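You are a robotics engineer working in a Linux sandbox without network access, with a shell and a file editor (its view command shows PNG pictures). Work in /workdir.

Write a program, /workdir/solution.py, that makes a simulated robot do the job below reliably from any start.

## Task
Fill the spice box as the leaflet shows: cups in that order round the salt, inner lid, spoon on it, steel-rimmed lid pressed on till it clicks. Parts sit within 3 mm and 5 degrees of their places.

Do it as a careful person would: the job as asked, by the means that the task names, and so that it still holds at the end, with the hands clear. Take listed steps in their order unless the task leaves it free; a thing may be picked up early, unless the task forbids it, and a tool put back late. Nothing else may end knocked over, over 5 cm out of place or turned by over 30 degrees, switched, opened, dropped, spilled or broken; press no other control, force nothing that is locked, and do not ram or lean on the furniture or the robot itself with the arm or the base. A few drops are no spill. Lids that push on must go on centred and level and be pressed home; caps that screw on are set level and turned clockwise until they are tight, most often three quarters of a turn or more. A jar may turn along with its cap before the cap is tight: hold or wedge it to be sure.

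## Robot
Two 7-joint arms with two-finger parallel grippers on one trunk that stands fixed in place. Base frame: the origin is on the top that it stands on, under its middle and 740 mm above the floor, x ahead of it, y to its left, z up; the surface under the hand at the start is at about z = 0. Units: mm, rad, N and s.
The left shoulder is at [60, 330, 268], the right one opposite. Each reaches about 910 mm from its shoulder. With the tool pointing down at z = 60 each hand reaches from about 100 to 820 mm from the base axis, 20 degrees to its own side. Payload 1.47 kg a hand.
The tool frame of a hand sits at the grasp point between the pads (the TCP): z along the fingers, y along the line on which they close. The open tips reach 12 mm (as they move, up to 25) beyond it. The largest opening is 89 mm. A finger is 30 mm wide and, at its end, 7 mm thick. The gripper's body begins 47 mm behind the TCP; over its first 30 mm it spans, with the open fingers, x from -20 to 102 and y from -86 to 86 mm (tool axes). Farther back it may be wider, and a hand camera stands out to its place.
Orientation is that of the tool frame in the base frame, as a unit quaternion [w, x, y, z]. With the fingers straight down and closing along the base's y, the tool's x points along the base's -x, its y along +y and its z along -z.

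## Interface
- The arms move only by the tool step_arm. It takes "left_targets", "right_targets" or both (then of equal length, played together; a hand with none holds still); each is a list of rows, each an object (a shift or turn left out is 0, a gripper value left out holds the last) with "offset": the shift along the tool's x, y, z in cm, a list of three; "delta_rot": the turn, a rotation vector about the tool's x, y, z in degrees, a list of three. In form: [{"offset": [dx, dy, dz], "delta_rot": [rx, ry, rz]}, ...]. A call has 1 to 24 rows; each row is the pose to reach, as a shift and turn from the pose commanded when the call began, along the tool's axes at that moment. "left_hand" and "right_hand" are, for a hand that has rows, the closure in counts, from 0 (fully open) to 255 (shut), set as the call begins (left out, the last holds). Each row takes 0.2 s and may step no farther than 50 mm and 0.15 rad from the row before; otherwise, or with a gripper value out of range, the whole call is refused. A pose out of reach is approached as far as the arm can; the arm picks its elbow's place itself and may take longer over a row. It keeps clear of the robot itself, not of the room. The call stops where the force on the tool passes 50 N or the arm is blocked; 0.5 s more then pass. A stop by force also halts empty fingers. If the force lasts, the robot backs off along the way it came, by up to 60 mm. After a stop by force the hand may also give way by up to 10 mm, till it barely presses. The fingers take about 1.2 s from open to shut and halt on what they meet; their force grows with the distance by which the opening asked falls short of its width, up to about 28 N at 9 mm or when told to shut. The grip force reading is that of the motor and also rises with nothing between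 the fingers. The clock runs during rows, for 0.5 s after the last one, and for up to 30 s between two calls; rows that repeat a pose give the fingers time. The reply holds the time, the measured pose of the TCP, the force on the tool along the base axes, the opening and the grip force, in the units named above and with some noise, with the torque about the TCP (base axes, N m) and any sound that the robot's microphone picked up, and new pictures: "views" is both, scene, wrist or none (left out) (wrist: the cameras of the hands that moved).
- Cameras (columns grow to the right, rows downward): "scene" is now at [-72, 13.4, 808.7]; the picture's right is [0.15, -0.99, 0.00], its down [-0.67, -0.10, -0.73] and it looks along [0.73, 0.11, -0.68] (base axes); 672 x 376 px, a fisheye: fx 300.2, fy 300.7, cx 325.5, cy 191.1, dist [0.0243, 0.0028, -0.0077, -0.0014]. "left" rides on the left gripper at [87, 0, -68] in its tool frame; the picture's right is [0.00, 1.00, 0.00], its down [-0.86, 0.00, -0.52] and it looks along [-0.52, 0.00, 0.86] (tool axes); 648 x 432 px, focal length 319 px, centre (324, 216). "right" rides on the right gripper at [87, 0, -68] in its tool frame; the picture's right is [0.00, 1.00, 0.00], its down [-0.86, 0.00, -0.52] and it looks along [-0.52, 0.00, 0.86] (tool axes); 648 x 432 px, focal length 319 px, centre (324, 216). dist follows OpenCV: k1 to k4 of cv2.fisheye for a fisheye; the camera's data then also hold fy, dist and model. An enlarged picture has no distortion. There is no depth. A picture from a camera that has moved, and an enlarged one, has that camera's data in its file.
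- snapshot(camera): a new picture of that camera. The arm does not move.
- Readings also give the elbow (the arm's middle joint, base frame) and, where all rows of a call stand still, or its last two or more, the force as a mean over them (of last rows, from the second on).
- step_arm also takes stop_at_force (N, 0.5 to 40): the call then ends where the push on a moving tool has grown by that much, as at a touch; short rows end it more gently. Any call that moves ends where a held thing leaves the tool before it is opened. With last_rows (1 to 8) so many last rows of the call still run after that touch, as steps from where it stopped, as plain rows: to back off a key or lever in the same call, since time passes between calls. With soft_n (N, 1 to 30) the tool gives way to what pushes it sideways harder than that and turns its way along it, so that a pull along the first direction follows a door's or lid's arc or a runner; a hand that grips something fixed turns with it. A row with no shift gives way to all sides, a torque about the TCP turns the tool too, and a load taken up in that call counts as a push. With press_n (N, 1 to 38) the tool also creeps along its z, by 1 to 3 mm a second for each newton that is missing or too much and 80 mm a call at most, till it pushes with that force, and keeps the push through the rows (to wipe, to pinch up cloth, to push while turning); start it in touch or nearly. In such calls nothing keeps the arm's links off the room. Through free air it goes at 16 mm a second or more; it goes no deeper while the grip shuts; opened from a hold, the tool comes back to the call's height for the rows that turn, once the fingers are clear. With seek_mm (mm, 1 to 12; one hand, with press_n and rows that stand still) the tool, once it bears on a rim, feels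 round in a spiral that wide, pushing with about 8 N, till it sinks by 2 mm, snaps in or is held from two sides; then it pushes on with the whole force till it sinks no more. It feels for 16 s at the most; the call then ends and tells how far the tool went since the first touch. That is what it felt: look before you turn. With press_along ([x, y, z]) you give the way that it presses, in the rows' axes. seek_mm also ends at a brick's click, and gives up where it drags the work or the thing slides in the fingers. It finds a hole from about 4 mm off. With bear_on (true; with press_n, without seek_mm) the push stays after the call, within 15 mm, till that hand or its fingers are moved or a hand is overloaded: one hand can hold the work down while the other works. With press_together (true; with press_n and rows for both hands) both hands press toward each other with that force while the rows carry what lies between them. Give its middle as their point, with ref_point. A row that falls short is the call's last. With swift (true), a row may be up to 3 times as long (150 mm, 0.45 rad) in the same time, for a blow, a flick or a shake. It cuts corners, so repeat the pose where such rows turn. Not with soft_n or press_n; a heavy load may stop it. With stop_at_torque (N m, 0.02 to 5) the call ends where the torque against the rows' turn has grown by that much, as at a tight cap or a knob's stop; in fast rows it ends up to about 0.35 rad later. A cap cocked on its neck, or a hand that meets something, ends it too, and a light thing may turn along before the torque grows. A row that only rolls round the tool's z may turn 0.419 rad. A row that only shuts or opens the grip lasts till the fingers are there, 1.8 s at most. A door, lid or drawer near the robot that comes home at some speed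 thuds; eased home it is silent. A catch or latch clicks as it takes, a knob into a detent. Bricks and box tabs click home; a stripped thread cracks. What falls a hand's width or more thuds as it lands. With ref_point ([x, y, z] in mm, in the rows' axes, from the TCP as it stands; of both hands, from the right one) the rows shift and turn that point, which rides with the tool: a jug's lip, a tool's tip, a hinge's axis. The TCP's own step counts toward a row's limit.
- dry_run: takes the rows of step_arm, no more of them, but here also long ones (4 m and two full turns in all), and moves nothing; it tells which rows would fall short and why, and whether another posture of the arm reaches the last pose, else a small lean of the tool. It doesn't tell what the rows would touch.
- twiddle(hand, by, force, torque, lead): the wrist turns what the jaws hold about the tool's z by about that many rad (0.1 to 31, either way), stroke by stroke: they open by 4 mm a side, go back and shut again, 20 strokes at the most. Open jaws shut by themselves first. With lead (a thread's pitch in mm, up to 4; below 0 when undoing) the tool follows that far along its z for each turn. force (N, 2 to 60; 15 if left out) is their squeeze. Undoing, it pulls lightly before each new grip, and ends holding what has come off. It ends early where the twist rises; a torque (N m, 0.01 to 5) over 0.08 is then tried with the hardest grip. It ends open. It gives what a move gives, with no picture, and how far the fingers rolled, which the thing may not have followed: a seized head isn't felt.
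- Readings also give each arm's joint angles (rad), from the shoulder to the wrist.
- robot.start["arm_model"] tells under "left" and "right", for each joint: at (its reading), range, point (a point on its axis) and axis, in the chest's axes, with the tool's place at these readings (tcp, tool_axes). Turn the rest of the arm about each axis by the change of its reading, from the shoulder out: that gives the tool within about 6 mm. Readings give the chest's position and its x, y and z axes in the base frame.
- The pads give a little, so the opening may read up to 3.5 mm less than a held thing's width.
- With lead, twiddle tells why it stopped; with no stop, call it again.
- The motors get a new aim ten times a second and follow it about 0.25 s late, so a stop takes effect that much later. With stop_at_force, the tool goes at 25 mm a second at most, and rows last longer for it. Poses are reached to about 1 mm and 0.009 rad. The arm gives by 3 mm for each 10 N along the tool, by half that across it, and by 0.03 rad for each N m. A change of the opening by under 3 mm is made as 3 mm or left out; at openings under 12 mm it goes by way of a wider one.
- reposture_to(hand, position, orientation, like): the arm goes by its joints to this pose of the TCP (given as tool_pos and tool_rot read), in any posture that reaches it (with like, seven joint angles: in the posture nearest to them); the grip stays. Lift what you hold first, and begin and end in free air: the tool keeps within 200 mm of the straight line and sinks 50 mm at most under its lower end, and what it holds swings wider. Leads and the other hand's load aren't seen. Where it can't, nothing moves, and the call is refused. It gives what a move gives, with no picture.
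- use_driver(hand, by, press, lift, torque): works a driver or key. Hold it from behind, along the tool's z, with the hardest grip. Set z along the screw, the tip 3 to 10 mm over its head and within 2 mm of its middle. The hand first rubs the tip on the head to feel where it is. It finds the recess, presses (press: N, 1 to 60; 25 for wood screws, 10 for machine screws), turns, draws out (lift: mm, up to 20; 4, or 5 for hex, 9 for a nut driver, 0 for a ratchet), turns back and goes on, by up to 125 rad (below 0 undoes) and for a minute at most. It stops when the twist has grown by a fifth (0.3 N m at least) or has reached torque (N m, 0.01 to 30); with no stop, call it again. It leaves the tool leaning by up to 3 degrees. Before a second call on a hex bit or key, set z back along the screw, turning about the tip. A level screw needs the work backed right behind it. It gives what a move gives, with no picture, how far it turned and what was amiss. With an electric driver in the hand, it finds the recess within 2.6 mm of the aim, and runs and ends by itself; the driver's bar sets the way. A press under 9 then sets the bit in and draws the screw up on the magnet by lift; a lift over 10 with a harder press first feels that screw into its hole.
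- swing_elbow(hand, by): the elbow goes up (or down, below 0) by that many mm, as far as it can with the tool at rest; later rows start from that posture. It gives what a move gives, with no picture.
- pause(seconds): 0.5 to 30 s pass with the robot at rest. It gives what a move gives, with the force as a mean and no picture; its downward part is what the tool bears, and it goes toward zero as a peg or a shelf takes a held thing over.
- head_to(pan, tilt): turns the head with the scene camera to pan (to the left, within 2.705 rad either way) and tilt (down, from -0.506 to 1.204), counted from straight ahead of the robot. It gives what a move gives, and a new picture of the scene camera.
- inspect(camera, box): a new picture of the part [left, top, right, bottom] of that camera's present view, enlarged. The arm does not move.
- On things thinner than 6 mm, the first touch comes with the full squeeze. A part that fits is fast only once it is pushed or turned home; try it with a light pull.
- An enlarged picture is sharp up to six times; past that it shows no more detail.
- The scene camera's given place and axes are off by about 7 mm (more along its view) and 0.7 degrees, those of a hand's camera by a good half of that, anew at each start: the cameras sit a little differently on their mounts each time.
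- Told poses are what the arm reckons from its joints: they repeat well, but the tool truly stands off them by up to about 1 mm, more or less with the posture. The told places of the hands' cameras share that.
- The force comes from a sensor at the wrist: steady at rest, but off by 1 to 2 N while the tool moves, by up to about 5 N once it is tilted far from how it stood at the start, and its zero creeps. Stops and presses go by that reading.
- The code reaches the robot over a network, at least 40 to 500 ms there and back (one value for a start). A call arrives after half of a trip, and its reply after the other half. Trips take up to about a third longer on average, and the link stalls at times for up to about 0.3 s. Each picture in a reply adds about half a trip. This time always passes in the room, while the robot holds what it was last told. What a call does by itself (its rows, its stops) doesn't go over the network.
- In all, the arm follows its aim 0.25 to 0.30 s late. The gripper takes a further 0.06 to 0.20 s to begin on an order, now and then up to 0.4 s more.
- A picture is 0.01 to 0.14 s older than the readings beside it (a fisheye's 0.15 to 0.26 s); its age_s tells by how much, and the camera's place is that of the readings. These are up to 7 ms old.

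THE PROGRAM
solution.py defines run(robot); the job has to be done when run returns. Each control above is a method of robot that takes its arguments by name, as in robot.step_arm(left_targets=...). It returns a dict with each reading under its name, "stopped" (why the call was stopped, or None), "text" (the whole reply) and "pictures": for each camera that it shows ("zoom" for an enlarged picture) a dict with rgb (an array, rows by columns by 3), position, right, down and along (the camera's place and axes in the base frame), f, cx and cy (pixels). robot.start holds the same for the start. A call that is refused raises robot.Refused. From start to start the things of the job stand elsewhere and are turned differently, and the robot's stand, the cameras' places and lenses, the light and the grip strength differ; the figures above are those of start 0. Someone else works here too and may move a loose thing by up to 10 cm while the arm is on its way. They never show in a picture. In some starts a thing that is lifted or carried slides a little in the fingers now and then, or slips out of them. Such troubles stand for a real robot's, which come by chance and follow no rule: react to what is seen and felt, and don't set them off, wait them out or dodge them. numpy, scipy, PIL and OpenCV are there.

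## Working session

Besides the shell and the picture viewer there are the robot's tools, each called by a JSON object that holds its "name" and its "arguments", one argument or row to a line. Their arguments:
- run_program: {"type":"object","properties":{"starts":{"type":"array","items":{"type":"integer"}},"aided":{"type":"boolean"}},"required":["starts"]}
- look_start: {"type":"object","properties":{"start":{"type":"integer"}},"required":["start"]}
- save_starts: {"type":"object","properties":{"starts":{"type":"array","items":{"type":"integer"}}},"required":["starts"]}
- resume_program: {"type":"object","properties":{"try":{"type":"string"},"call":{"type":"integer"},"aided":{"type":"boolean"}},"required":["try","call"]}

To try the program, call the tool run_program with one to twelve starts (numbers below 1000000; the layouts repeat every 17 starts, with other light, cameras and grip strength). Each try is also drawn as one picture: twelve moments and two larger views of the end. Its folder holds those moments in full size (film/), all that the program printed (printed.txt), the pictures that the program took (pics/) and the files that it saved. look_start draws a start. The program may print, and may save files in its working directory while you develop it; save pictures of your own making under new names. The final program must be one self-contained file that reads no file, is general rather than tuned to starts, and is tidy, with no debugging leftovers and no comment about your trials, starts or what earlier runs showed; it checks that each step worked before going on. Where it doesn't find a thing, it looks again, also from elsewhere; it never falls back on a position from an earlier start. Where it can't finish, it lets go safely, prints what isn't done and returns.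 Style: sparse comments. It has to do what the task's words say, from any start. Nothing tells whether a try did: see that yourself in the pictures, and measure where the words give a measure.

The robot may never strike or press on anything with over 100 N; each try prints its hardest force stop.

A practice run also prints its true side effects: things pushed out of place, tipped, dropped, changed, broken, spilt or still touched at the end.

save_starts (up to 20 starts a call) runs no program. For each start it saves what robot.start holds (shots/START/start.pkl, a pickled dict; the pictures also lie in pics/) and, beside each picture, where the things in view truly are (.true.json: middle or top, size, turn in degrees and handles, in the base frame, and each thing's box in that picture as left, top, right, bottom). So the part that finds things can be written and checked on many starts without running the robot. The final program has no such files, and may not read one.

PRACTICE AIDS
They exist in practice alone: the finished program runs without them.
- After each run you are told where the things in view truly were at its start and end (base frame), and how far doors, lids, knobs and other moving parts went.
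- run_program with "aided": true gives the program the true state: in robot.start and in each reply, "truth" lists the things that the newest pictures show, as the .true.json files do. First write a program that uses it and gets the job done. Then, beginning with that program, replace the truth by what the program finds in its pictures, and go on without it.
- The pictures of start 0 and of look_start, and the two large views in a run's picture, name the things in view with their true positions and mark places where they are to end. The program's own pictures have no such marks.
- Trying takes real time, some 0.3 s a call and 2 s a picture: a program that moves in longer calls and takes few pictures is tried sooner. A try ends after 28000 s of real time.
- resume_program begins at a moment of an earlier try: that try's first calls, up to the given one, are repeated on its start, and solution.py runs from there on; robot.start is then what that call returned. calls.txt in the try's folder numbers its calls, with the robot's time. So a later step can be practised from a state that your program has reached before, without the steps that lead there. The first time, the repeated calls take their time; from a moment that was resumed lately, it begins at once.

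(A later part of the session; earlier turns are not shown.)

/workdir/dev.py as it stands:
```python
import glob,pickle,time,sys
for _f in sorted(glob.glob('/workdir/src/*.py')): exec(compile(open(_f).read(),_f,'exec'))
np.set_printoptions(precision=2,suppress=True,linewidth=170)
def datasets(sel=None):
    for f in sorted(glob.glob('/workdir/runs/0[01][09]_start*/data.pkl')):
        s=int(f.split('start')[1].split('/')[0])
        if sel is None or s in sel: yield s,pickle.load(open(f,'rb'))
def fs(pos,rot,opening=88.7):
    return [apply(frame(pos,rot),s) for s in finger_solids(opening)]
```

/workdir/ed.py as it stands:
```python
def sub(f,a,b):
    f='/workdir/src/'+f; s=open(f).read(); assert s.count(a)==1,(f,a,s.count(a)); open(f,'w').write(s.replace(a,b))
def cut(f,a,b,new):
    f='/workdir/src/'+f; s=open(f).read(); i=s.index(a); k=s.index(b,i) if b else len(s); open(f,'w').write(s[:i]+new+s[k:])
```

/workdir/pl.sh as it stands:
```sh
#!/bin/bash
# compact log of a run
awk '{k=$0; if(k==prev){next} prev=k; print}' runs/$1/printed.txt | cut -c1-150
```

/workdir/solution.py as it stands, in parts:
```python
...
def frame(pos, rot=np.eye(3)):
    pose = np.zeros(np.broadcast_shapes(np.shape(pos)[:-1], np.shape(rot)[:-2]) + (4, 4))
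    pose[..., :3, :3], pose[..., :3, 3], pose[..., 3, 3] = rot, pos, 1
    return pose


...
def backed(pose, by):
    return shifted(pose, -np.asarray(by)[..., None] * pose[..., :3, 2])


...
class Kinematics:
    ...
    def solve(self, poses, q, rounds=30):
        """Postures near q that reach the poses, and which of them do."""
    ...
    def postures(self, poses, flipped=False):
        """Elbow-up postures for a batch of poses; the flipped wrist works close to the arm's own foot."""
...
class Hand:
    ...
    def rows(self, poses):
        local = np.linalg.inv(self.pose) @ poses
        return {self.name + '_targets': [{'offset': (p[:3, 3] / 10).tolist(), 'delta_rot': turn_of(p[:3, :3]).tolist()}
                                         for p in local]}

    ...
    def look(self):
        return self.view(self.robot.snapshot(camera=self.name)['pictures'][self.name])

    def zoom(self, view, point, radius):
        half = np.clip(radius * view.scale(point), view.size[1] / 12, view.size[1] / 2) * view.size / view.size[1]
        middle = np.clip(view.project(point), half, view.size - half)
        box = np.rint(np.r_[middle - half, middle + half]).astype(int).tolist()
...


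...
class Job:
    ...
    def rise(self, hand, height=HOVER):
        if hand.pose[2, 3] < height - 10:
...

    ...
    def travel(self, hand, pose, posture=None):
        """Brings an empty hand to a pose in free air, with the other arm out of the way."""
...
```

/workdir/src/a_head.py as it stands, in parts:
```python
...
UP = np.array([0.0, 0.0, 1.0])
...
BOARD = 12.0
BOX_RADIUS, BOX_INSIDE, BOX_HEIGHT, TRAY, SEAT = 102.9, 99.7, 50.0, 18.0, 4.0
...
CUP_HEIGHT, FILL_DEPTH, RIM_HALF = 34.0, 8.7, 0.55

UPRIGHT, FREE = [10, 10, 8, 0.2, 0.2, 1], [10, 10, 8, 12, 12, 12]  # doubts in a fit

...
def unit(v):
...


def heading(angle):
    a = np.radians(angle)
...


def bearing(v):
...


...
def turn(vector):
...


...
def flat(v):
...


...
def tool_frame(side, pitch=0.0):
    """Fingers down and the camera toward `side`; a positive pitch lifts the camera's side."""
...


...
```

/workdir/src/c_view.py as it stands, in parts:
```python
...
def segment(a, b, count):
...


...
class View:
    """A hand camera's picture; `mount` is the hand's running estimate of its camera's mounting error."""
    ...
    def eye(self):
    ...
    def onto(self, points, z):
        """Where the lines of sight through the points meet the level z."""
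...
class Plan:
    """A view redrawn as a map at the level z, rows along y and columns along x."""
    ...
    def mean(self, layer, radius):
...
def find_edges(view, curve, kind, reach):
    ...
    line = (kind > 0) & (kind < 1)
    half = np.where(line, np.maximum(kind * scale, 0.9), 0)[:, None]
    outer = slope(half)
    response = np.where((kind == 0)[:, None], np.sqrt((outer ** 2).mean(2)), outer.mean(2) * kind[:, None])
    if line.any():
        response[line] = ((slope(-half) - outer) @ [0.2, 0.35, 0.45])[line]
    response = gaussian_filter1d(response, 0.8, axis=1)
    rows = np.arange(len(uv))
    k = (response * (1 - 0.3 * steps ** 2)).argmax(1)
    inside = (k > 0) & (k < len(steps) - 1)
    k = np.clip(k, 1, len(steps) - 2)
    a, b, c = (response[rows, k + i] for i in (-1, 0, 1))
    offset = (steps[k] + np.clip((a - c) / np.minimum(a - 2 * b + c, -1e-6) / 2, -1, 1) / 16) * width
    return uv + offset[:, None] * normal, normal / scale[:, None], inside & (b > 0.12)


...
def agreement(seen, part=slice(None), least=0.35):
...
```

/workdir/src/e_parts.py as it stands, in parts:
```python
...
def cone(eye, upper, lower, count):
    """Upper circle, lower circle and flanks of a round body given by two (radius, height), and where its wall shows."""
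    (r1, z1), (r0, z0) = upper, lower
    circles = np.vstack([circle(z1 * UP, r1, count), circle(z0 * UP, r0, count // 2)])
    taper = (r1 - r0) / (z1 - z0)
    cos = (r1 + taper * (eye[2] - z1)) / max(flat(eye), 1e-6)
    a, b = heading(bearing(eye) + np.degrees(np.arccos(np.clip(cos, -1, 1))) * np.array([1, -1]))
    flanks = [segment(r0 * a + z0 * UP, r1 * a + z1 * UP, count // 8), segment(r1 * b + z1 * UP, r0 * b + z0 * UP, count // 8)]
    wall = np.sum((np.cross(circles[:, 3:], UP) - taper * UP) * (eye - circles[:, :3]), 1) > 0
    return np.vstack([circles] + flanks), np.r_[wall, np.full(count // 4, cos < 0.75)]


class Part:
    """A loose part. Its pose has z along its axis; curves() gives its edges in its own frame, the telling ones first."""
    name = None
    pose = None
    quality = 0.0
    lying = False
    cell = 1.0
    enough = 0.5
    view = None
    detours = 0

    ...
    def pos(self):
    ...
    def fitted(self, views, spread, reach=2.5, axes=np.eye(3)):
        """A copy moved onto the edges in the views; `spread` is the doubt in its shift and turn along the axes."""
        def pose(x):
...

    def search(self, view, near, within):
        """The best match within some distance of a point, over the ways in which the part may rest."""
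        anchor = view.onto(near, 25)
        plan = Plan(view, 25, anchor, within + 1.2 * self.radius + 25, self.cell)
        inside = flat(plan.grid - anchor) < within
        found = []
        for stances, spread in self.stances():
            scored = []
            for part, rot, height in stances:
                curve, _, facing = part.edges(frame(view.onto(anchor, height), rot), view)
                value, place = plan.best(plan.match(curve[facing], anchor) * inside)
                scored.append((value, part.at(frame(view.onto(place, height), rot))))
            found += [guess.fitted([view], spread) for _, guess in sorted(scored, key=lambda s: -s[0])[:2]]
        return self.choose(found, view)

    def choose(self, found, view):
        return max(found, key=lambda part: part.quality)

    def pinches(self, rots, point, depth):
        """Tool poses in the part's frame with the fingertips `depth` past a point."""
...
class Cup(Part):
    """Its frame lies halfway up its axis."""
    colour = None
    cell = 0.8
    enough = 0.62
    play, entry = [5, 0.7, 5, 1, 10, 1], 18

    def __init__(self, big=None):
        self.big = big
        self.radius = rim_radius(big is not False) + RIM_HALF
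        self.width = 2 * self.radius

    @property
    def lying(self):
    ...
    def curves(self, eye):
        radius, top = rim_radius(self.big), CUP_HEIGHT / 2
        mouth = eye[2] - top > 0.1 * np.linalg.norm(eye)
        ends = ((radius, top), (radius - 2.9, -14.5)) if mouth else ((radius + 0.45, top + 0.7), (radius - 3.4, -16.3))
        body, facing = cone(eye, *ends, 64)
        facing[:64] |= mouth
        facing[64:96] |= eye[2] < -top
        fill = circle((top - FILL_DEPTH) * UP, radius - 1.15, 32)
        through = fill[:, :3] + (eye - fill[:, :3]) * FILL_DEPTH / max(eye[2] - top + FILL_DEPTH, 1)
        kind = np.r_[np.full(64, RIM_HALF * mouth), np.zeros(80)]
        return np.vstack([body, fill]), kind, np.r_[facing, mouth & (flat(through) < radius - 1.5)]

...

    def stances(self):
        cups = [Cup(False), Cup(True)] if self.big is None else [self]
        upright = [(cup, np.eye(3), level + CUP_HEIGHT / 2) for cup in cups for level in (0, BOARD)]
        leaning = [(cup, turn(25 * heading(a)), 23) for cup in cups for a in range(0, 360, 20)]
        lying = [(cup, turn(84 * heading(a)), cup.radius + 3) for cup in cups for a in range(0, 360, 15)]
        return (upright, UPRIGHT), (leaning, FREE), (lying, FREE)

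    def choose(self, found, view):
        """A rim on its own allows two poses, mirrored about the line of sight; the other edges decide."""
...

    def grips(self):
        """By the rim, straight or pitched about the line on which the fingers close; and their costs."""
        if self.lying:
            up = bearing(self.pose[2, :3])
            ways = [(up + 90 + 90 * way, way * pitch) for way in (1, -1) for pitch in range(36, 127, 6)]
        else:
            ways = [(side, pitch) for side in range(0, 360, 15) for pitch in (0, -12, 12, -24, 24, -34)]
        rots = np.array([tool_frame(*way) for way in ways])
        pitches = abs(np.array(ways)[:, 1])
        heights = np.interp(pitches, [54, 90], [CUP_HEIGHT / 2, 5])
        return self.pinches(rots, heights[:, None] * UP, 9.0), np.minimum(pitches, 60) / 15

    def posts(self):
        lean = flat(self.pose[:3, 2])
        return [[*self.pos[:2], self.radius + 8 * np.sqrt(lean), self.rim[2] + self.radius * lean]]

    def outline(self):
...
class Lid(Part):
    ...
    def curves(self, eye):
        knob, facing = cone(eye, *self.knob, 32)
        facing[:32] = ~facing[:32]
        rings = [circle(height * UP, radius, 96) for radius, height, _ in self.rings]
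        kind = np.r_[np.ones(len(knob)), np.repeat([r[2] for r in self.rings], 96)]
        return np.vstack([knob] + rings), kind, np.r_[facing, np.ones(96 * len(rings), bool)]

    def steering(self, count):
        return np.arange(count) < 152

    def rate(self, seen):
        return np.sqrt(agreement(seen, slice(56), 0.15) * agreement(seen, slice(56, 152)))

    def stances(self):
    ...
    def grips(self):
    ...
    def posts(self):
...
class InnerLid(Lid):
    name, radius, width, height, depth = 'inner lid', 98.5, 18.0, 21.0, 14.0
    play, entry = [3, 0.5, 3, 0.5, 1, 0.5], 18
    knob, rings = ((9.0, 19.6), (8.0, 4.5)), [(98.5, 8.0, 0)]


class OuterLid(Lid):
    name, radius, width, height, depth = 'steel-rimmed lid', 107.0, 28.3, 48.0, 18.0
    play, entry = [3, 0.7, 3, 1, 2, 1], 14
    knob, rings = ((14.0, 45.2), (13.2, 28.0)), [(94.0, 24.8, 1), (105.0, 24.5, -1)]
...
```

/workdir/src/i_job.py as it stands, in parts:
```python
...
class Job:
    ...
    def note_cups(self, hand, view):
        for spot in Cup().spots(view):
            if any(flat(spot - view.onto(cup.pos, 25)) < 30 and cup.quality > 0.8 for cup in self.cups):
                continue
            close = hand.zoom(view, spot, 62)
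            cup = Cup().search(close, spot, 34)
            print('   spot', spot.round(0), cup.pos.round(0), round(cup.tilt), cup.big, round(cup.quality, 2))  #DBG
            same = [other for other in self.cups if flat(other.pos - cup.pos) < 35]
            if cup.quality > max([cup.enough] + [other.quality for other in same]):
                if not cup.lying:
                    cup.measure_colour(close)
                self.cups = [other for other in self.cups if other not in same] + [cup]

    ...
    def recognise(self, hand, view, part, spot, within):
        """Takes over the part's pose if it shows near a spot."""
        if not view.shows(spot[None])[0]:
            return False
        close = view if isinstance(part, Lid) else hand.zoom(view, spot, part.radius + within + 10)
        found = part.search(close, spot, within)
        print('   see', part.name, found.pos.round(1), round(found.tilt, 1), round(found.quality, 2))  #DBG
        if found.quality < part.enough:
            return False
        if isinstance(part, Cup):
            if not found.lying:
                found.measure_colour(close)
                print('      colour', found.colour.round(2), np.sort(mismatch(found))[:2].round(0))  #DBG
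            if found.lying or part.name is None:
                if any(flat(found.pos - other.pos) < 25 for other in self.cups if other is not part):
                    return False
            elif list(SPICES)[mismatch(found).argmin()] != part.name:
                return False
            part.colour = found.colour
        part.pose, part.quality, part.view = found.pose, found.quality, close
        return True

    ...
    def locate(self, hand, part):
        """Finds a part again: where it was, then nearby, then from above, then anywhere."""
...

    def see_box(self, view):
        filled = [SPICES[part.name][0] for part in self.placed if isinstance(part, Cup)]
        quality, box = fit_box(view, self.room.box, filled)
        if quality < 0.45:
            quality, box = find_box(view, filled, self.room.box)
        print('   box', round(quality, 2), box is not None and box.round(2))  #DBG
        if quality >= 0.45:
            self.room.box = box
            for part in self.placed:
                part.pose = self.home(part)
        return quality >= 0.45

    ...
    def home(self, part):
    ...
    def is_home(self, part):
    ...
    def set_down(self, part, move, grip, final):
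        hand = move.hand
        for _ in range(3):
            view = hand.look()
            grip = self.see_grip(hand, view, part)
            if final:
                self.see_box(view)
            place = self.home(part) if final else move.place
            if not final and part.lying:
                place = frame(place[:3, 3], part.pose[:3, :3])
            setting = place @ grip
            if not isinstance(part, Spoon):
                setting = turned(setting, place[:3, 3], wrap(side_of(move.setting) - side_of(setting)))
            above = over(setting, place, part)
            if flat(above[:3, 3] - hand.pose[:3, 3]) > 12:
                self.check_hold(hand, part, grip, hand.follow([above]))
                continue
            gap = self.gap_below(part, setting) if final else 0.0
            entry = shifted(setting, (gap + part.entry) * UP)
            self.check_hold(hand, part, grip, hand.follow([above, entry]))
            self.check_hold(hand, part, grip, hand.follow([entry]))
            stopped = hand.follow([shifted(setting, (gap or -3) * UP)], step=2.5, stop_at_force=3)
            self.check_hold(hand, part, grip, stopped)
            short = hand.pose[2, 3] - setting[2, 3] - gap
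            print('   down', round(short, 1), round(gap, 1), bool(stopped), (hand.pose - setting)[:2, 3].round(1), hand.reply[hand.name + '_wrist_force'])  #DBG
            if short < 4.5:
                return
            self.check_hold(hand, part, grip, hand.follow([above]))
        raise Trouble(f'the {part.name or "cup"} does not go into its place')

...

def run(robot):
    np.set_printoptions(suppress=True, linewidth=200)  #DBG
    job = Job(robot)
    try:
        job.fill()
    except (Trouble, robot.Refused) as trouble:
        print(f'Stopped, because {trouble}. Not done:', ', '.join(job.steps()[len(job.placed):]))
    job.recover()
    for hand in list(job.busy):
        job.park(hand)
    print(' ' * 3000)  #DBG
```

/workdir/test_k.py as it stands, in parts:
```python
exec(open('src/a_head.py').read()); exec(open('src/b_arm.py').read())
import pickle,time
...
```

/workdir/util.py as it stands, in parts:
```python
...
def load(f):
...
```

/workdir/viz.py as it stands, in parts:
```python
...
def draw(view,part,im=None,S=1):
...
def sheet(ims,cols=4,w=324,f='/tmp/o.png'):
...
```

View /tmp/o.png

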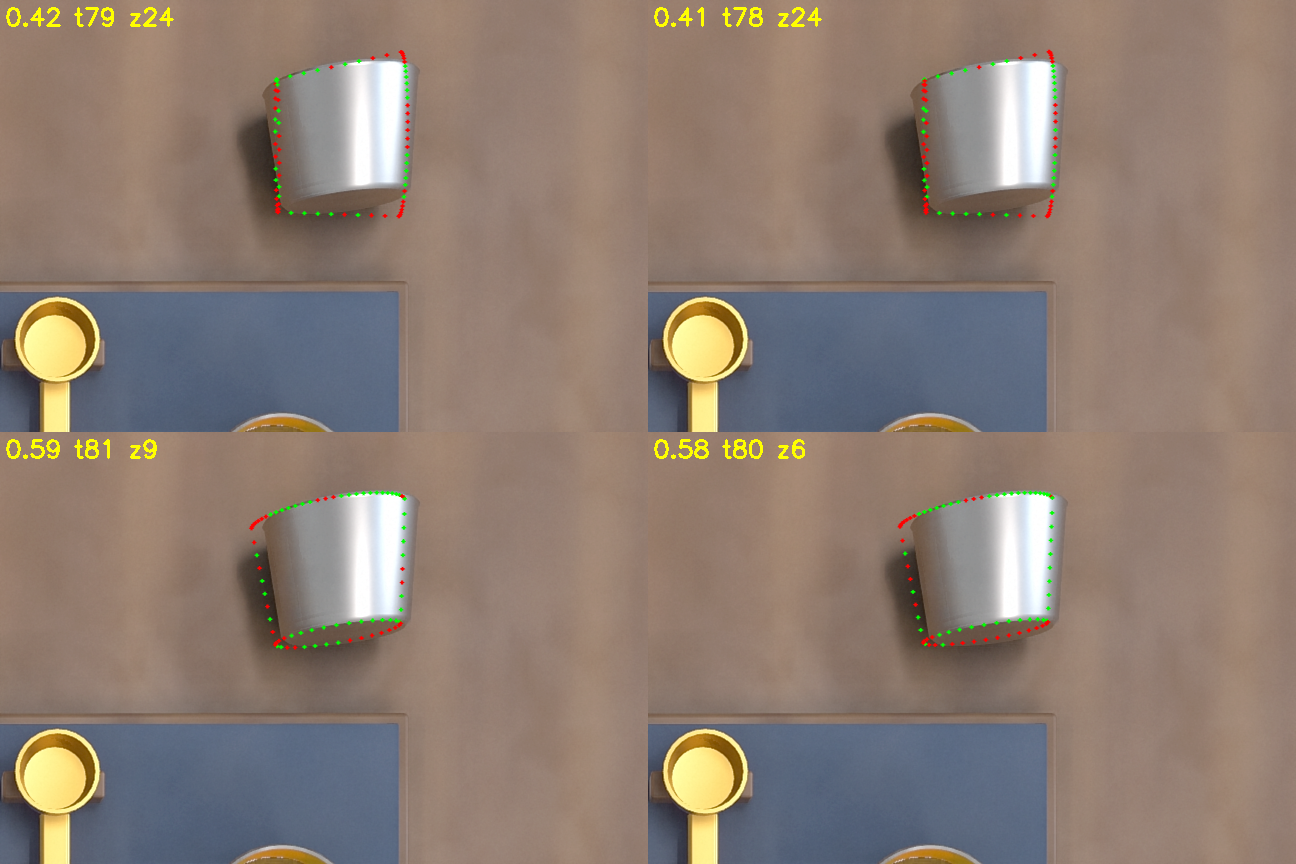

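```bash
cd /workdir && cp -r src /tmp/src_v1 && python3 - <<'E'
from ed import *
cut('e_parts.py','    flanks = [segment(r0 * a','\n\nclass Part',"""    flanks = [segment(r0 * a + z0 * UP, r1 * a + z1 * UP, count // 4), segment(r1 * b + z1 * UP, r0 * b + z0 * UP, count // 4)]
    sight = unit(eye - circles[:, :3])
    wall = (np.sum((np.cross(circles[:, 3:], UP) - taper * UP) * sight, 1) > 0)
    end_on = abs(np.sum(circles[:, 3:] * sight, 1)) > 0.9
    return np.vstack([circles] + flanks), np.r_[wall, np.full(count // 2, cos < 0.75)], np.r_[end_on, np.zeros(count // 2, bool)]
""")
sub('e_parts.py','body, facing = cone(eye, *ends, 64)','body, facing, end_on = cone(eye, *ends, 64)')
sub('e_parts.py','np.zeros(80)]','np.zeros(96)]')
sub('e_parts.py','np.r_[facing, mouth & (flat','np.r_[facing & ~end_on, mouth & (flat')
sub('e_parts.py','knob, facing = cone(','knob, facing, _ = cone(')
sub('e_parts.py','np.arange(count) < 152','np.arange(count) < 160')
sub('e_parts.py','agreement(seen, slice(56), 0.15) * agreement(seen, slice(56, 152))','agreement(seen, slice(64), 0.15) * agreement(seen, slice(64, 160))')
sub('e_parts.py',"""cup.radius + 3) for cup in cups for a in range(0, 360, 15)]""","""cup.radius + 1) for cup in cups for a in range(0, 360, 10)]""")
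sub('e_parts.py',"key=lambda s: -s[0])[:2]]","key=lambda s: -s[0])[:2 + len(scored) // 18]]")
sub('c_view.py',"""    k = (response * (1 - 0.3 * steps ** 2)).argmax(1)
""","""    peak = (response >= np.roll(response, 1, 1)) & (response >= np.roll(response, -1, 1))
    k = (peak * response / (abs(response) + SAT) * (1 - NEAR * steps ** 2)).argmax(1)
""")
sub('a_head.py',"UP = np","SAT, NEAR = 0.7, 0.4\nUP = np")
E
cat > t13.py <<'E'
from viz import *
import dev
L=[]
for s,D in datasets([16,33,50]):
    T={t['name']:t for t in D['truth']}
    for h,n,z in D['cups']:
        if 'must' in n or 'urad' in n: L.append((z,np.array(T[n]['centre'],float),34))
P='runs/014_start16/pics/%03d_zoom.png'
for k,sp in ((12,[182,364]),(24,[232,-492]),(32,[232,-488]),(25,[530,-456]),(13,[536,360]),(14,[694,156]),(8,[190,364]),(26,[310,-460]),(27,[546,-68]),(33,[312,-460])): L.append((load(P%k),np.r_[sp,25.],40))
for sat,near in eval(sys.argv[1]):
    dev.SAT,dev.NEAR=sat,near; ims=[];o=[];t=time.time()
    for z,p,w in L:
        v=View(z,np.zeros(6)); c=Cup().search(v,p,w); ims.append(draw(v,c)); o.append(f'{c.quality:.2f}/{float(bearing(c.pose[:3,2])):.0f}')
    print(sat,near,' '.join(o),round((time.time()-t)/len(L),2))
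sheet(ims)
E
python3 t13.py "[(100,.3),(2,.4),(.3,.4),(.7,.4)]"
```

```text
Traceback (most recent call last):
  File "/workdir/t13.py", line 5, in <module>
    T={t['name']:t for t in D['truth']}
       ~^^^^^^^^
TypeError: string indices must be integers, not 'str'
```

View /tmp/o.png

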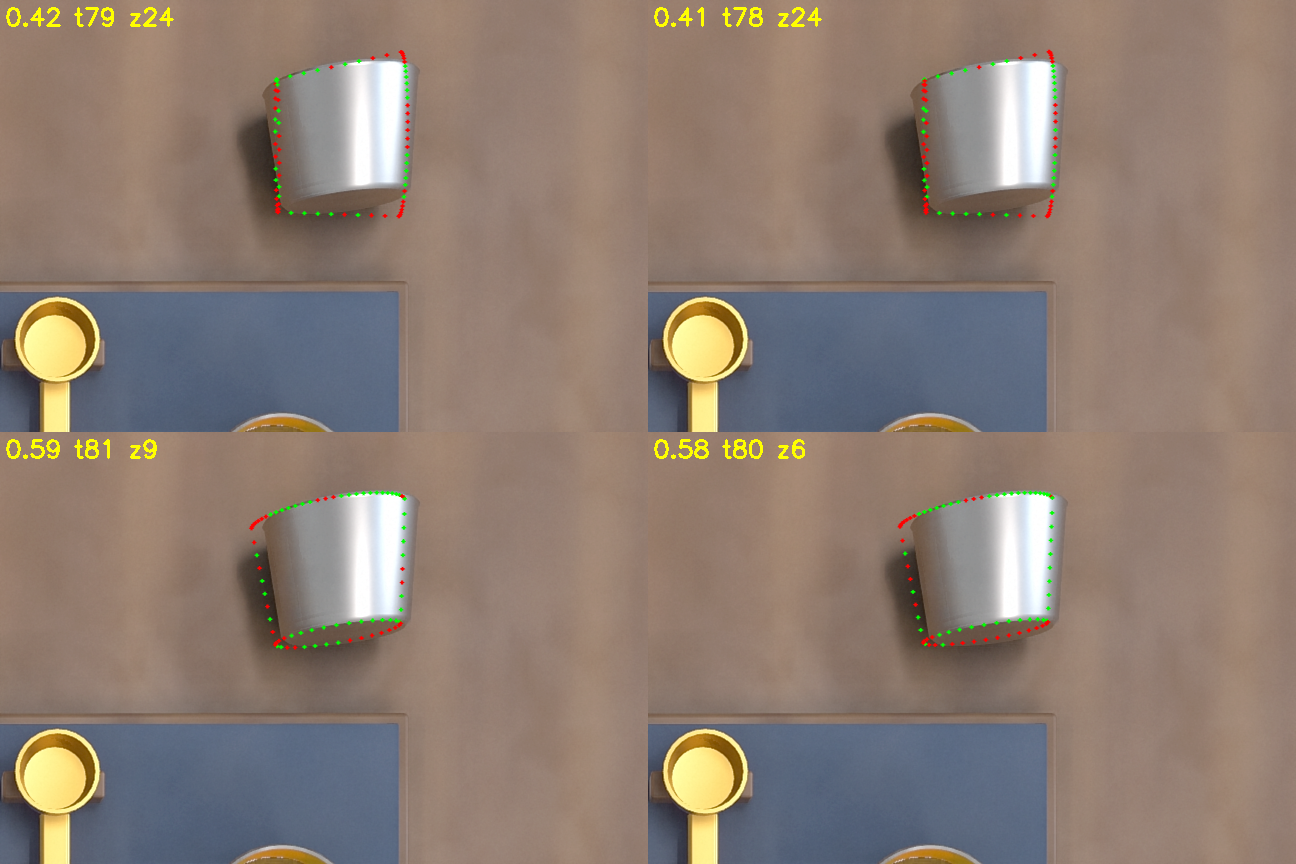

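```bash
cd /workdir && sed -i "s/T={t\['name'\]:t for t in D\['truth'\]}/T={t['name']:t for t in D['truth']} if isinstance(D['truth'],list) else D['truth']/" t13.py && python3 t13.py "[(100,.3),(2,.4),(.3,.4),(.7,.4)]"
```

```text
100 0.3 0.79/174 0.87/-85 0.80/175 0.90/-86 0.81/175 0.90/-85 0.83/174 0.66/-85 0.84/-85 0.52/17 0.52/-88 0.48/-102 0.49/100 0.43/4 0.39/-75 0.49/1 1.06
2 0.4 0.79/174 0.89/-85 0.82/175 0.90/-86 0.82/175 0.90/-85 0.85/174 0.66/-85 0.92/-85 0.54/17 0.54/-88 0.57/-102 0.48/-66 0.43/4 0.39/-75 0.44/1 1.06
0.3 0.4 0.86/174 0.85/-85 0.85/175 0.91/-86 0.81/175 0.92/-85 0.89/174 0.78/-86 0.94/-85 0.43/15 0.48/-88 0.62/-103 0.50/-68 0.48/2 0.39/-75 0.46/1 1.07
0.7 0.4 0.80/174 0.89/-85 0.84/175 0.90/-86 0.82/175 0.90/-85 0.86/174 0.68/-86 0.87/-86 0.52/16 0.54/-88 0.57/-102 0.49/120 0.46/4 0.41/-75 0.44/1 1.06
```

View /tmp/o.png

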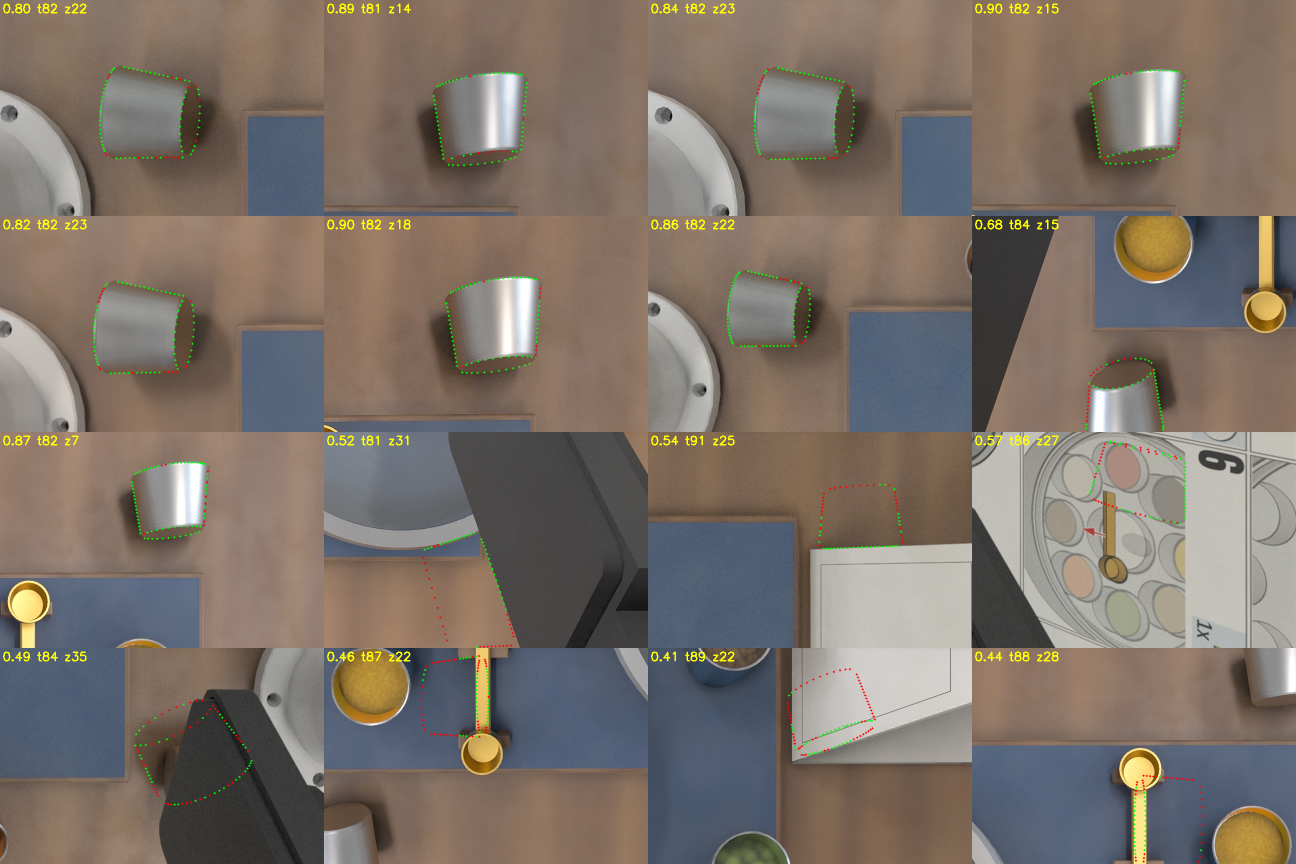

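```bash
cd /workdir && python3 - <<'E'
from ed import *
sub('c_view.py',"(abs(response) + SAT) * (1 - NEAR * steps ** 2)","(abs(response) + 0.5) * (1 - 0.4 * steps ** 2)")
sub('a_head.py',"SAT, NEAR = 0.7, 0.4\n","")
sub('a_head.py',"UPRIGHT, FREE = [10, 10, 8, 0.2, 0.2, 1], [10, 10, 8, 12, 12, 12]  # doubts in a fit",
 "# Doubts in a fit: three shifts and three turns.\nUPRIGHT, SEATED, FREE = [10, 10, 8, 0.2, 0.2, 1], [10, 10, 1, 1, 1, 10], [10, 10, 8, 12, 12, 12]")
# stances by floor levels
sub('e_parts.py','def search(self, view, near, within):','def search(self, view, near, within, floors=(0, BOARD)):')
sub('e_parts.py','self.stances():','self.stances(floors):')
sub('e_parts.py',"""        anchor = view.onto(near, 25)
        plan = Plan(view, 25, anchor""","""        anchor = view.onto(near, floors[-1] + 13)
        plan = Plan(view, anchor[2], anchor""")
cut('e_parts.py',"    def stances(self):\n        cups","    def choose(self, found, view):\n        \"\"\"A rim","""    def stances(self, floors):
        cups = [Cup(False), Cup(True)] if self.big is None else [self]
        upright = [(cup, np.eye(3), floor + CUP_HEIGHT / 2) for cup in cups for floor in floors]
        leaning = [(cup, turn(25 * heading(a)), np.mean(floors) + 17) for cup in cups for a in range(0, 360, 20)]
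        lying = [(cup, turn(83 * heading(a)), np.mean(floors) + cup.radius - 3) for cup in cups for a in range(0, 360, 10)]
        return (upright, UPRIGHT), (leaning, FREE), (lying, FREE)

""")
sub('e_parts.py',"""    def stances(self):
        return [([(self, np.eye(3), level)], [10, 10, 5, 1, 1, 1]) for level in (0, BOARD, 22)]""",
"""    def stances(self, floors):
        return [([(self, np.eye(3), level)], [10, 10, 5, 1, 1, 1]) for level in (*floors, floors[-1] + 10)]""")
sub('e_parts.py',"""    def stances(self):
        return [([(self, turn(a * UP), 16) for""","""    def stances(self, floors):
        return [([(self, turn(a * UP), floors[-1] + 4) for""")
sub('e_parts.py',"""    knob, rings = ((9.0, 19.6), (8.0, 4.5)), [(98.5, 8.0, 0)]
""","""    knob, rings = ((9.0, 19.6), (8.0, 4.5)), [(98.5, 8.0, 0)]

    def rate(self, seen):
        \"\"\"The clear sheet does not show against the box, only the knob.\"\"\"
        return agreement(seen, slice(64), 0.15) if 40 < self.pos[2] < 70 else super().rate(seen)
""")
sub('e_parts.py',"    enough = 0.62\n","    enough = 0.66\n")
cut('e_parts.py',"    def grips(self):\n        \"\"\"By the rim","    def posts(self):\n        lean",'''    def grips(self):
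        """By the rim, straight or pitched about the line on which the fingers close; and their costs.

        A lying cup can also be taken by its waist or its foot."""
        top = CUP_HEIGHT / 2
        if self.lying:
            up = bearing(self.pose[2, :3])
            holds = [(pitch, top) for pitch in range(36, 61, 6)] + list(itertools.product(range(72, 135, 6), (4, -9)))
            ways = [(up + 90 + 90 * way, way * pitch, height) for way in (1, -1) for pitch, height in holds]
        else:
            ways = [(side, pitch, top) for side in range(0, 360, 15) for pitch in (0, -12, 12, -24, 24, -34)]
        _, pitches, heights = np.array(ways).T
        rots = np.array([tool_frame(side, pitch) for side, pitch, _ in ways])
        return self.pinches(rots, heights[:, None] * UP, 9.0), np.minimum(abs(pitches), 60) / 15 + (heights < 0)

''')
sub('i_job.py',"""            close = hand.zoom(view, spot, 62)
            cup = Cup().search(close, spot, 34)""","""            close = hand.zoom(view, spot, 68)
            cup = Cup().search(close, spot, 42)""")
sub('i_job.py',"""        found = part.search(close, spot, within)
""","""        boxed = flat(spot - self.room.box[:3]) < BOX_RADIUS
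        seat = self.room.box[2] + SEAT + (0 if isinstance(part, Cup) else CUP_HEIGHT)
        found = part.search(close, spot, within, (seat, seat + 12) if boxed else (0, BOARD))
""")
sub('i_job.py',"""    def see_box(self, view):""","""    def confirm(self, hand, part):
        \"\"\"Looks whether a part that was just let go sits in its place, and else where it is.\"\"\"
        part.pose = self.home(part)
        view = hand.look()
        found = part.fitted([hand.zoom(view, part.pos, part.radius + 15) if not isinstance(part, Lid) else view], SEATED)
        print('   confirm', (found.pos - part.pos).round(1), round(found.tilt, 1), round(found.quality, 2))  #DBG
        if found.quality < 0.85 * part.enough or not self.is_home(found):
            self.locate(hand, part)

    def see_box(self, view):""")
sub('i_job.py',"""        if final:
            part.pose = self.home(part)
        part.detours += not final
        self.locate(hand, part)
""","""        if final:
            self.confirm(hand, part)
        else:
            part.detours += 1
            self.locate(hand, part)
""")
sub('i_job.py',"            if short < 4.5:\n","            if short < (2.5 if gap else 4):\n")
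sub('i_job.py',"""def run(robot):
    np.set_printoptions(suppress=True, linewidth=200)  #DBG
""","""def run(robot):
""")
sub('i_job.py',"""    print(' ' * 3000)  #DBG
""","")
E
mkdir -p dbg && cat > dbg/rec.py <<'E'


# ---- development recorder
import sys, pickle, traceback
_LOG, _TRUTH = [], {}
class _Spy:
    def __init__(self, robot):
        self._r = robot
    def __getattr__(self, name):
        f = getattr(self._r, name)
        if name in ('start', 'Refused'):
            return f
        def call(**kw):
            r = f(**kw)
            if r.get('truth') is not None:
                tr = r['truth']
                _TRUTH['now'] = {t['name']: t for t in (tr if isinstance(tr, list) else tr.get('things', []))}
            if r.get('stopped') and 'as much as was asked' not in r['stopped']:
                print('   STOP', r['stopped'][:200])
            for line in r['text'].split('\n'):
                if line.startswith('heard'):
                    print('   ', line)
            return r
        return call
_view = Hand.view
def _spy_view(self, picture):
    f, names, part = sys._getframe(1), [], None
    while f is not None and f.f_code.co_name != 'run':
        names.append(f.f_code.co_name)
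        if part is None and isinstance(f.f_locals.get('part'), Part):
            part = f.f_locals['part']
        f = f.f_back
    pic = {k: v for k, v in picture.items() if k != 'rgb'}
    pic['png'] = cv2.imencode('.png', picture['rgb'], [cv2.IMWRITE_PNG_COMPRESSION, 1])[1]
    _LOG.append(dict(stack=names, pic=pic, hand=self.name, pose=self.pose, width=self.width, mount=self.mount.copy(), truth=_TRUTH.get('now'),
                     part=part and dict(kind=type(part).__name__, name=part.name, pose=part.pose, big=getattr(part, 'big', None)),
                     box=_TRUTH['job'].room.box, placed=[p.name for p in _TRUTH['job'].placed], t=self.reply['t']))
    return _view(self, picture)
Hand.view = _spy_view
_init = Job.__init__
def _spy_init(self, robot):
    _TRUTH['job'] = self
    _init(self, robot)
Job.__init__ = _spy_init
_run = run
def run(robot):
    np.set_printoptions(suppress=True, linewidth=200)
    try:
        _run(_Spy(robot))
    except Exception:
        traceback.print_exc(file=sys.stdout)
    pickle.dump(_LOG, open('log.pkl', 'wb'))
    print(' ' * 3000)
E
cat > build.sh <<'E'
#!/bin/bash
cd /workdir
if [ "$1" = final ]; then cat src/*.py | grep -v '#DBG' > solution.py; else cat src/*.py dbg/rec.py > solution.py; fi
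wc -l solution.py
E
./build.sh; python3 t11.py 16:must | tail -18 | cut -c1-120; python3 t10.py 16 | grep must; cat t3.py | head -30
```

```text
1489 solution.py
    [181.86 374.26  28.95] [-0.74  0.06 -0.67] [ 0.67 -0.06 -0.74] 48 -36.2
left 5
    8.4 [-0.6 -0.1  0.5  2.4 -0.1  1.6  3. ] side 151 lean 42 vs cup 126
    9.6 [-0.2 -0.2  0.2  2.5 -0.1  1.5  3. ] side 151 lean 36 vs cup 120
    9.8 [ 1.   0.3 -1.1  2.2  0.   1.7  2.9] side 151 lean 48 vs cup 132
    12.0 [-0.2 -0.3  0.1  2.5 -0.1  1.5  3. ] side 151 lean 36 vs cup 120
  direct 0 [] settings 0
  aside 0 [] 5 settings 0
left 15
    7.1 [-1.  -0.4  0.6  2.7 -3.  -1.   2.5] side -29 lean 12 vs cup 96
    7.6 [ 2.2  0.4 -2.5  2.6 -3.  -1.   2.6] side -29 lean 12 vs cup 96
    7.7 [-0.8 -0.6  0.4  2.8 -3.  -1.   2.4] side -29 lean 6 vs cup 90
    7.8 [-0.8 -0.5  0.4  2.7 -3.  -1.   2.5] side -29 lean 6 vs cup 90
  direct 0 [] settings 0
  aside 0 [] 5 settings 0
right 0
  direct 0 [] settings 0
  aside 0 [] 5 settings 0
16 mustar r112 t84 False left 10.3 side -29 lean 12 [-1.  -0.4  0.6  2.7 -3.  -1.   2.5] 0.8
from dev import *
rng=np.random.default_rng(0);E=[];C={}
for s,d in datasets(list(map(int,sys.argv[1:])) or None):
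    M=pickle.load(open(f'mount{s}.pkl','rb'))
    for h,n,z in d['cups']:
        T=d['truth'][n];v=View(z,M[h]);t=time.time()
        c=Cup().search(v,v.onto(np.array(T['centre'],float),25)+rng.uniform(-8,8,3),32)
        e=c.pos-T['centre'];tilt=c.tilt
        E.append(np.r_[e,tilt-T['tilt'],c.quality])
        if not c.lying: c.measure_colour(v); C.setdefault(n,[]).append(c.colour)
        if abs(e[:2]).max()>3.5 or abs(e[2])>5 or abs(tilt-T['tilt'])>4 or c.quality<0.72 or c.big!=('salt' in n) or T['tilt']>60:
            print(s,n[:6],e,round(tilt),T['tilt'],round(bearing(c.pose[:3,2])),c.big,round(c.quality,2),round(time.time()-t,1))
print(np.mean(E,0),np.std(E,0),len(E))
for n,c in C.items(): print(n[:8],len(c),np.mean(c,0),np.std(c,0),np.min(c,0),np.max(c,0))
pickle.dump(C,open('colours.pkl','wb'))
```

```bash
cd /workdir && cat src/*.py > solution.py && cat >> solution.py <<'E'

def run(robot):
    import re, pickle
    job = Job(robot)
    job.room.leaflet = frame([900, 0, 0])
    for hand in job.hands: job.rise(hand, 330)
    hand = job.hands[0]
    sh = hand.kin.shoulder * [1, 1, 0]
    out = []
    for b in (25,):
      for flipped, rel, pitch in [(0,0,-12),(0,0,-24),(0,0,-34),(0,0,-45),(0,-30,-24),(0,-60,-34),(0,160,30),(0,160,42),(0,160,50),(0,90,0),(1,0,0),(1,-30,0),(1,-60,0),(1,0,-12),(1,-30,-12),(1,-30,-24),(1,0,12),(1,160,42)]:
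        rot = tool_frame(b + rel, pitch)
        low = frame(sh + 190 * heading(b) + 36 * UP, rot)
        q, ok = hand.kin.postures(low[None], bool(flipped))
        hov = backed(low, 130)
        q2, ok2 = hand.kin.solve(hov[None], q)
        if not (ok[0] and ok2[0]) or not job.travel(hand, hov, q2[0]):
            print(flipped, rel, pitch, 'no hover', ok, ok2); continue
        rs = np.arange(186, 72, -5)
        txt = robot.dry_run(**hand.rows([low] + [frame(sh + r * heading(b) + 36 * UP, rot) for r in rs]))['text']
        m = re.search(r'fall short: row (\d+)', txt)
        print(flipped, rel, pitch, hand.q.round(1), 'first bad r', m and np.r_[190, rs][int(m.group(1)) - 1], txt[txt.find('('):][:90])
    print(' ' * 3000)
E
```

```text
(no output)
```

{"name": "run_program", "arguments": {
  "starts": [16],
  "aided": true
}}

```text
start 16: the program ran to its end; ended at 62 s after 41 calls; force stops 0; side effects: none; picture: runs/015_start16/film.png
truly, at the start (base frame, mm): round spice box middle [340.0, -50.0, 37.0], turned -90.0 degrees; turmeric cup middle [247.0, -411.0, 29.0], turned -100.0 degrees; mustard seed cup middle [162.0, 376.0, 20.0], turned 80.0 degrees; chilli powder cup middle [166.0, -205.0, 17.0], turned 21.0 degrees; urad dal cup middle [223.0, -518.0, 20.0], turned 174.0 degrees; cumin seed cup middle [500.0, 0.0, 29.0], turned -90.0 degrees; red lentil cup middle [299.0, 398.0, 22.0], turned -15.0 degrees; cardamom cup middle [509.0, -134.0, 29.0], turned 93.0 degrees; coriander seed cup middle [213.0, -301.0, 29.0], turned 64.0 degrees; salt cup middle [165.0, 207.0, 17.0], turned -169.0 degrees; flat inner lid middle [420.0, 195.0, 22.0], turned -90.0 degrees; brass spice spoon middle [308.0, -428.0, 26.0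], turned -90.0 degrees; deep window lid middle [482.0, -354.0, 36.0], turned 127.0 degrees; spice box leaflet middle [645.0, 150.0, 133.0], turned -90.0 degrees; blue work board middle [370.0, -50.0, 10.0], turned -90.0 degrees
truly, at the end (base frame, mm): round spice box middle [340.0, -50.0, 37.0], turned -90.0 degrees; turmeric cup middle [247.0, -411.0, 29.0], turned -100.0 degrees; chilli powder cup middle [166.0, -205.0, 17.0], turned 21.0 degrees; urad dal cup middle [223.0, -518.0, 20.0], turned 174.0 degrees; cumin seed cup middle [500.0, 0.0, 29.0], turned -90.0 degrees; red lentil cup middle [299.0, 398.0, 22.0], turned -15.0 degrees; cardamom cup middle [509.0, -134.0, 29.0], turned 93.0 degrees; coriander seed cup middle [213.0, -301.0, 29.0], turned 64.0 degrees; salt cup middle [165.0, 207.0, 17.0], turned -169.0 degrees; flat inner lid middle [420.0, 195.0, 22.0], turned -90.0 degrees; brass spice spoon middle [308.0, -428.0, 26.0], turned -90.0 degrees; deep window lid middle [482.0, -354.0, 36.0], turned 127.0 degrees; spice box leaflet middle [645.0, 150.0, 133.0], turned -90.0 degrees
```

```bash
cd /workdir && ./build.sh && ./pl.sh 015_start16; python3 t3.py | tail -22 | cut -c1-150
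```

```text
1489 solution.py
0 0 -12 [-0.4 -0.7 -0.   2.8 -0.   1.2  0. ] first bad r 116 (row 16: the arm would meet the robot's body; short by 8.0 mm and 0.0 rad; no clear postu
0 0 -24 [-0.4 -0.3 -0.   2.6 -0.   1.3  0. ] first bad r 86 (row 22: the arm would meet the robot's body; short by 5.0 mm and 0.0 rad; no clear postur
0 0 -34 [-0.4 -0.1 -0.   2.4  0.   1.4  0. ] first bad r 86 (row 22: the arm would meet the robot's body; short by 6.0 mm and 0.0 rad; no clear postur
0 0 -45 [-0.4  0.2 -0.   2.2  0.   1.6 -0. ] first bad r 86 (row 22: the arm would meet the robot's body; short by 6.0 mm and 0.0 rad; no clear postur
0 -30 -24 [-0.3 -0.4  0.1  2.6 -0.1  1.3 -0.3] first bad r 111 (row 17: the arm would meet the robot's body; short by 6.0 mm and 0.0 rad; no clear pos
0 -60 -34 [-0.1 -0.2  0.2  2.6 -0.3  1.4 -0.4] first bad r 131 (row 13: the arm would meet the robot's body; short by 6.0 mm and 0.0 rad; no clear pos
0 160 30 [ 0.9 -0.4 -1.1  2.5 -0.4  1.5 -3. ] first bad r 121 (row 15: the arm would meet the robot's body; short by 4.0 mm and 0.0 rad; no clear post
0 160 42 [-1.5  0.3  1.3  2.2 -0.3  1.6 -3. ] first bad r 106 (row 18: the arm would meet the robot's body; short by 4.0 mm and 0.0 rad; no clear post
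0 160 50 [-1.   0.4  0.9  2.1 -0.3  1.7 -3. ] first bad r 106 (row 18: the arm would meet the robot's body; short by 4.0 mm and 0.0 rad; no clear post
0 90 0 no hover [False] [ True]
1 0 0 [ 2.1  0.4 -2.7  2.6 -2.9 -0.9  2.8] first bad r 126 (row 14: the arm would meet the robot's body; short by 3.0 mm and 0.0 rad; no clear postur
1 -30 0 [ 2.1  0.4 -2.7  2.6 -2.9 -0.9  2.3] first bad r 121 (row 15: the arm would meet the robot's body; short by 7.0 mm and 0.0 rad; no clear postu
1 -60 0 [ 2.1  0.4 -2.7  2.6 -2.9 -0.9  1.8] first bad r 146 (row 10: the arm would meet the robot's body; short by 3.0 mm and 0.0 rad; no clear postu
1 0 -12 [-1.7 -0.2  1.2  2.4 -3.  -1.   2.9] first bad r 121 (row 15: the arm would meet the robot's body; short by 5.0 mm and 0.0 rad; no clear postu
1 -30 -12 [ 1.4  0.4 -1.9  2.4 -2.9 -1.1  2.3] first bad r 111 (row 17: the arm would meet the robot's body; short by 3.0 mm and 0.0 rad; no clear pos
1 -30 -24 [ 0.8  0.4 -1.1  2.2 -3.  -1.2  2.6] first bad r 111 (row 17: the arm would meet the robot's body; short by 7.0 mm and 0.0 rad; no clear pos
1 0 12 [-0.9 -0.7  0.2  2.8 -2.9 -0.9  2.7] first bad r 156 (row 8: the arm would meet the robot's body; short by 5.0 mm and 0.0 rad; no clear posture
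1 160 42 [ 0.2  0.7 -0.6  1.8 -3.  -1.4 -0.4] first bad r 106 (row 18: the arm would meet the robot's body; short by 4.0 mm and 0.0 rad; no clear post
                                                                                                                                                      
16 mustar [0.67 0.76 2.49] 82 84 174 False 0.84 1.0
16 urad d [0.74 0.86 2.48] 81 83 -85 False 0.92 1.0
11 urad d [-0.03  2.    5.6 ] 0 0 41 False 0.91 1.1
33 mustar [ 0.06 -0.88  3.63] 83 84 175 False 0.84 1.0
33 urad d [-0.04  1.51 -0.88] 82 83 -86 False 0.91 1.0
4 urad d [5.03 0.62 5.27] 0 0 53 False 0.88 1.1
50 mustar [-0.14 -0.19  3.95] 82 84 174 False 0.82 1.0
50 urad d [-1.87 -0.53 -2.33] 82 83 -85 False 0.91 0.9
7 mustar [ 0.63 -4.28  1.45] 0 0 47 False 0.93 1.0
7 chilli [-1.14 -4.12 -2.18] 0 0 64 False 0.86 1.0
[-0.22 -0.01  0.43 -0.11  0.91] [1.27 1.16 2.27 0.48 0.04] 128
mustard  12 [ 0.07  0.01  3.92 -3.92] [0.03 0.03 0.14 0.03] [-0.01 -0.05  3.77 -3.96] [ 0.11  0.06  4.21 -3.87]
chilli p 15 [ 0.9   0.1   3.96 -4.2 ] [0.03 0.03 0.17 0.06] [ 0.84  0.04  3.67 -4.27] [ 0.97  0.15  4.29 -4.08]
red lent 14 [ 0.62  0.5   4.49 -3.13] [0.03 0.04 0.18 0.02] [ 0.55  0.45  4.22 -3.17] [ 0.68  0.56  4.76 -3.1 ]
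salt cup 15 [ 0.01  0.03  5.29 -4.41] [0.02 0.02 0.16 0.03] [-0.05 -0.02  4.98 -4.47] [ 0.04  0.07  5.51 -4.36]
turmeric 15 [ 0.32  1.13  4.84 -4.24] [0.03 0.04 0.13 0.06] [ 0.26  1.04  4.67 -4.33] [ 0.38  1.19  5.15 -4.12]
cardamom 15 [-0.15  0.61  4.63 -2.99] [0.03 0.02 0.15 0.07] [-0.19  0.58  4.43 -3.11] [-0.09  0.64  5.07 -2.85]
coriande 15 [ 0.19  0.39  4.59 -2.67] [0.03 0.03 0.17 0.04] [ 0.15  0.34  4.32 -2.73] [ 0.25  0.44  4.87 -2.59]
urad dal 12 [ 0.07  0.17  5.08 -3.1 ] [0.03 0.02 0.16 0.05] [ 0.03  0.14  4.84 -3.18] [ 0.12  0.22  5.42 -3.02]
cumin se 9 [ 0.23  0.27  4.23 -3.14] [0.03 0.02 0.11 0.03] [ 0.19  0.24  4.09 -3.2 ] [ 0.27  0.3   4.48 -3.09]
```

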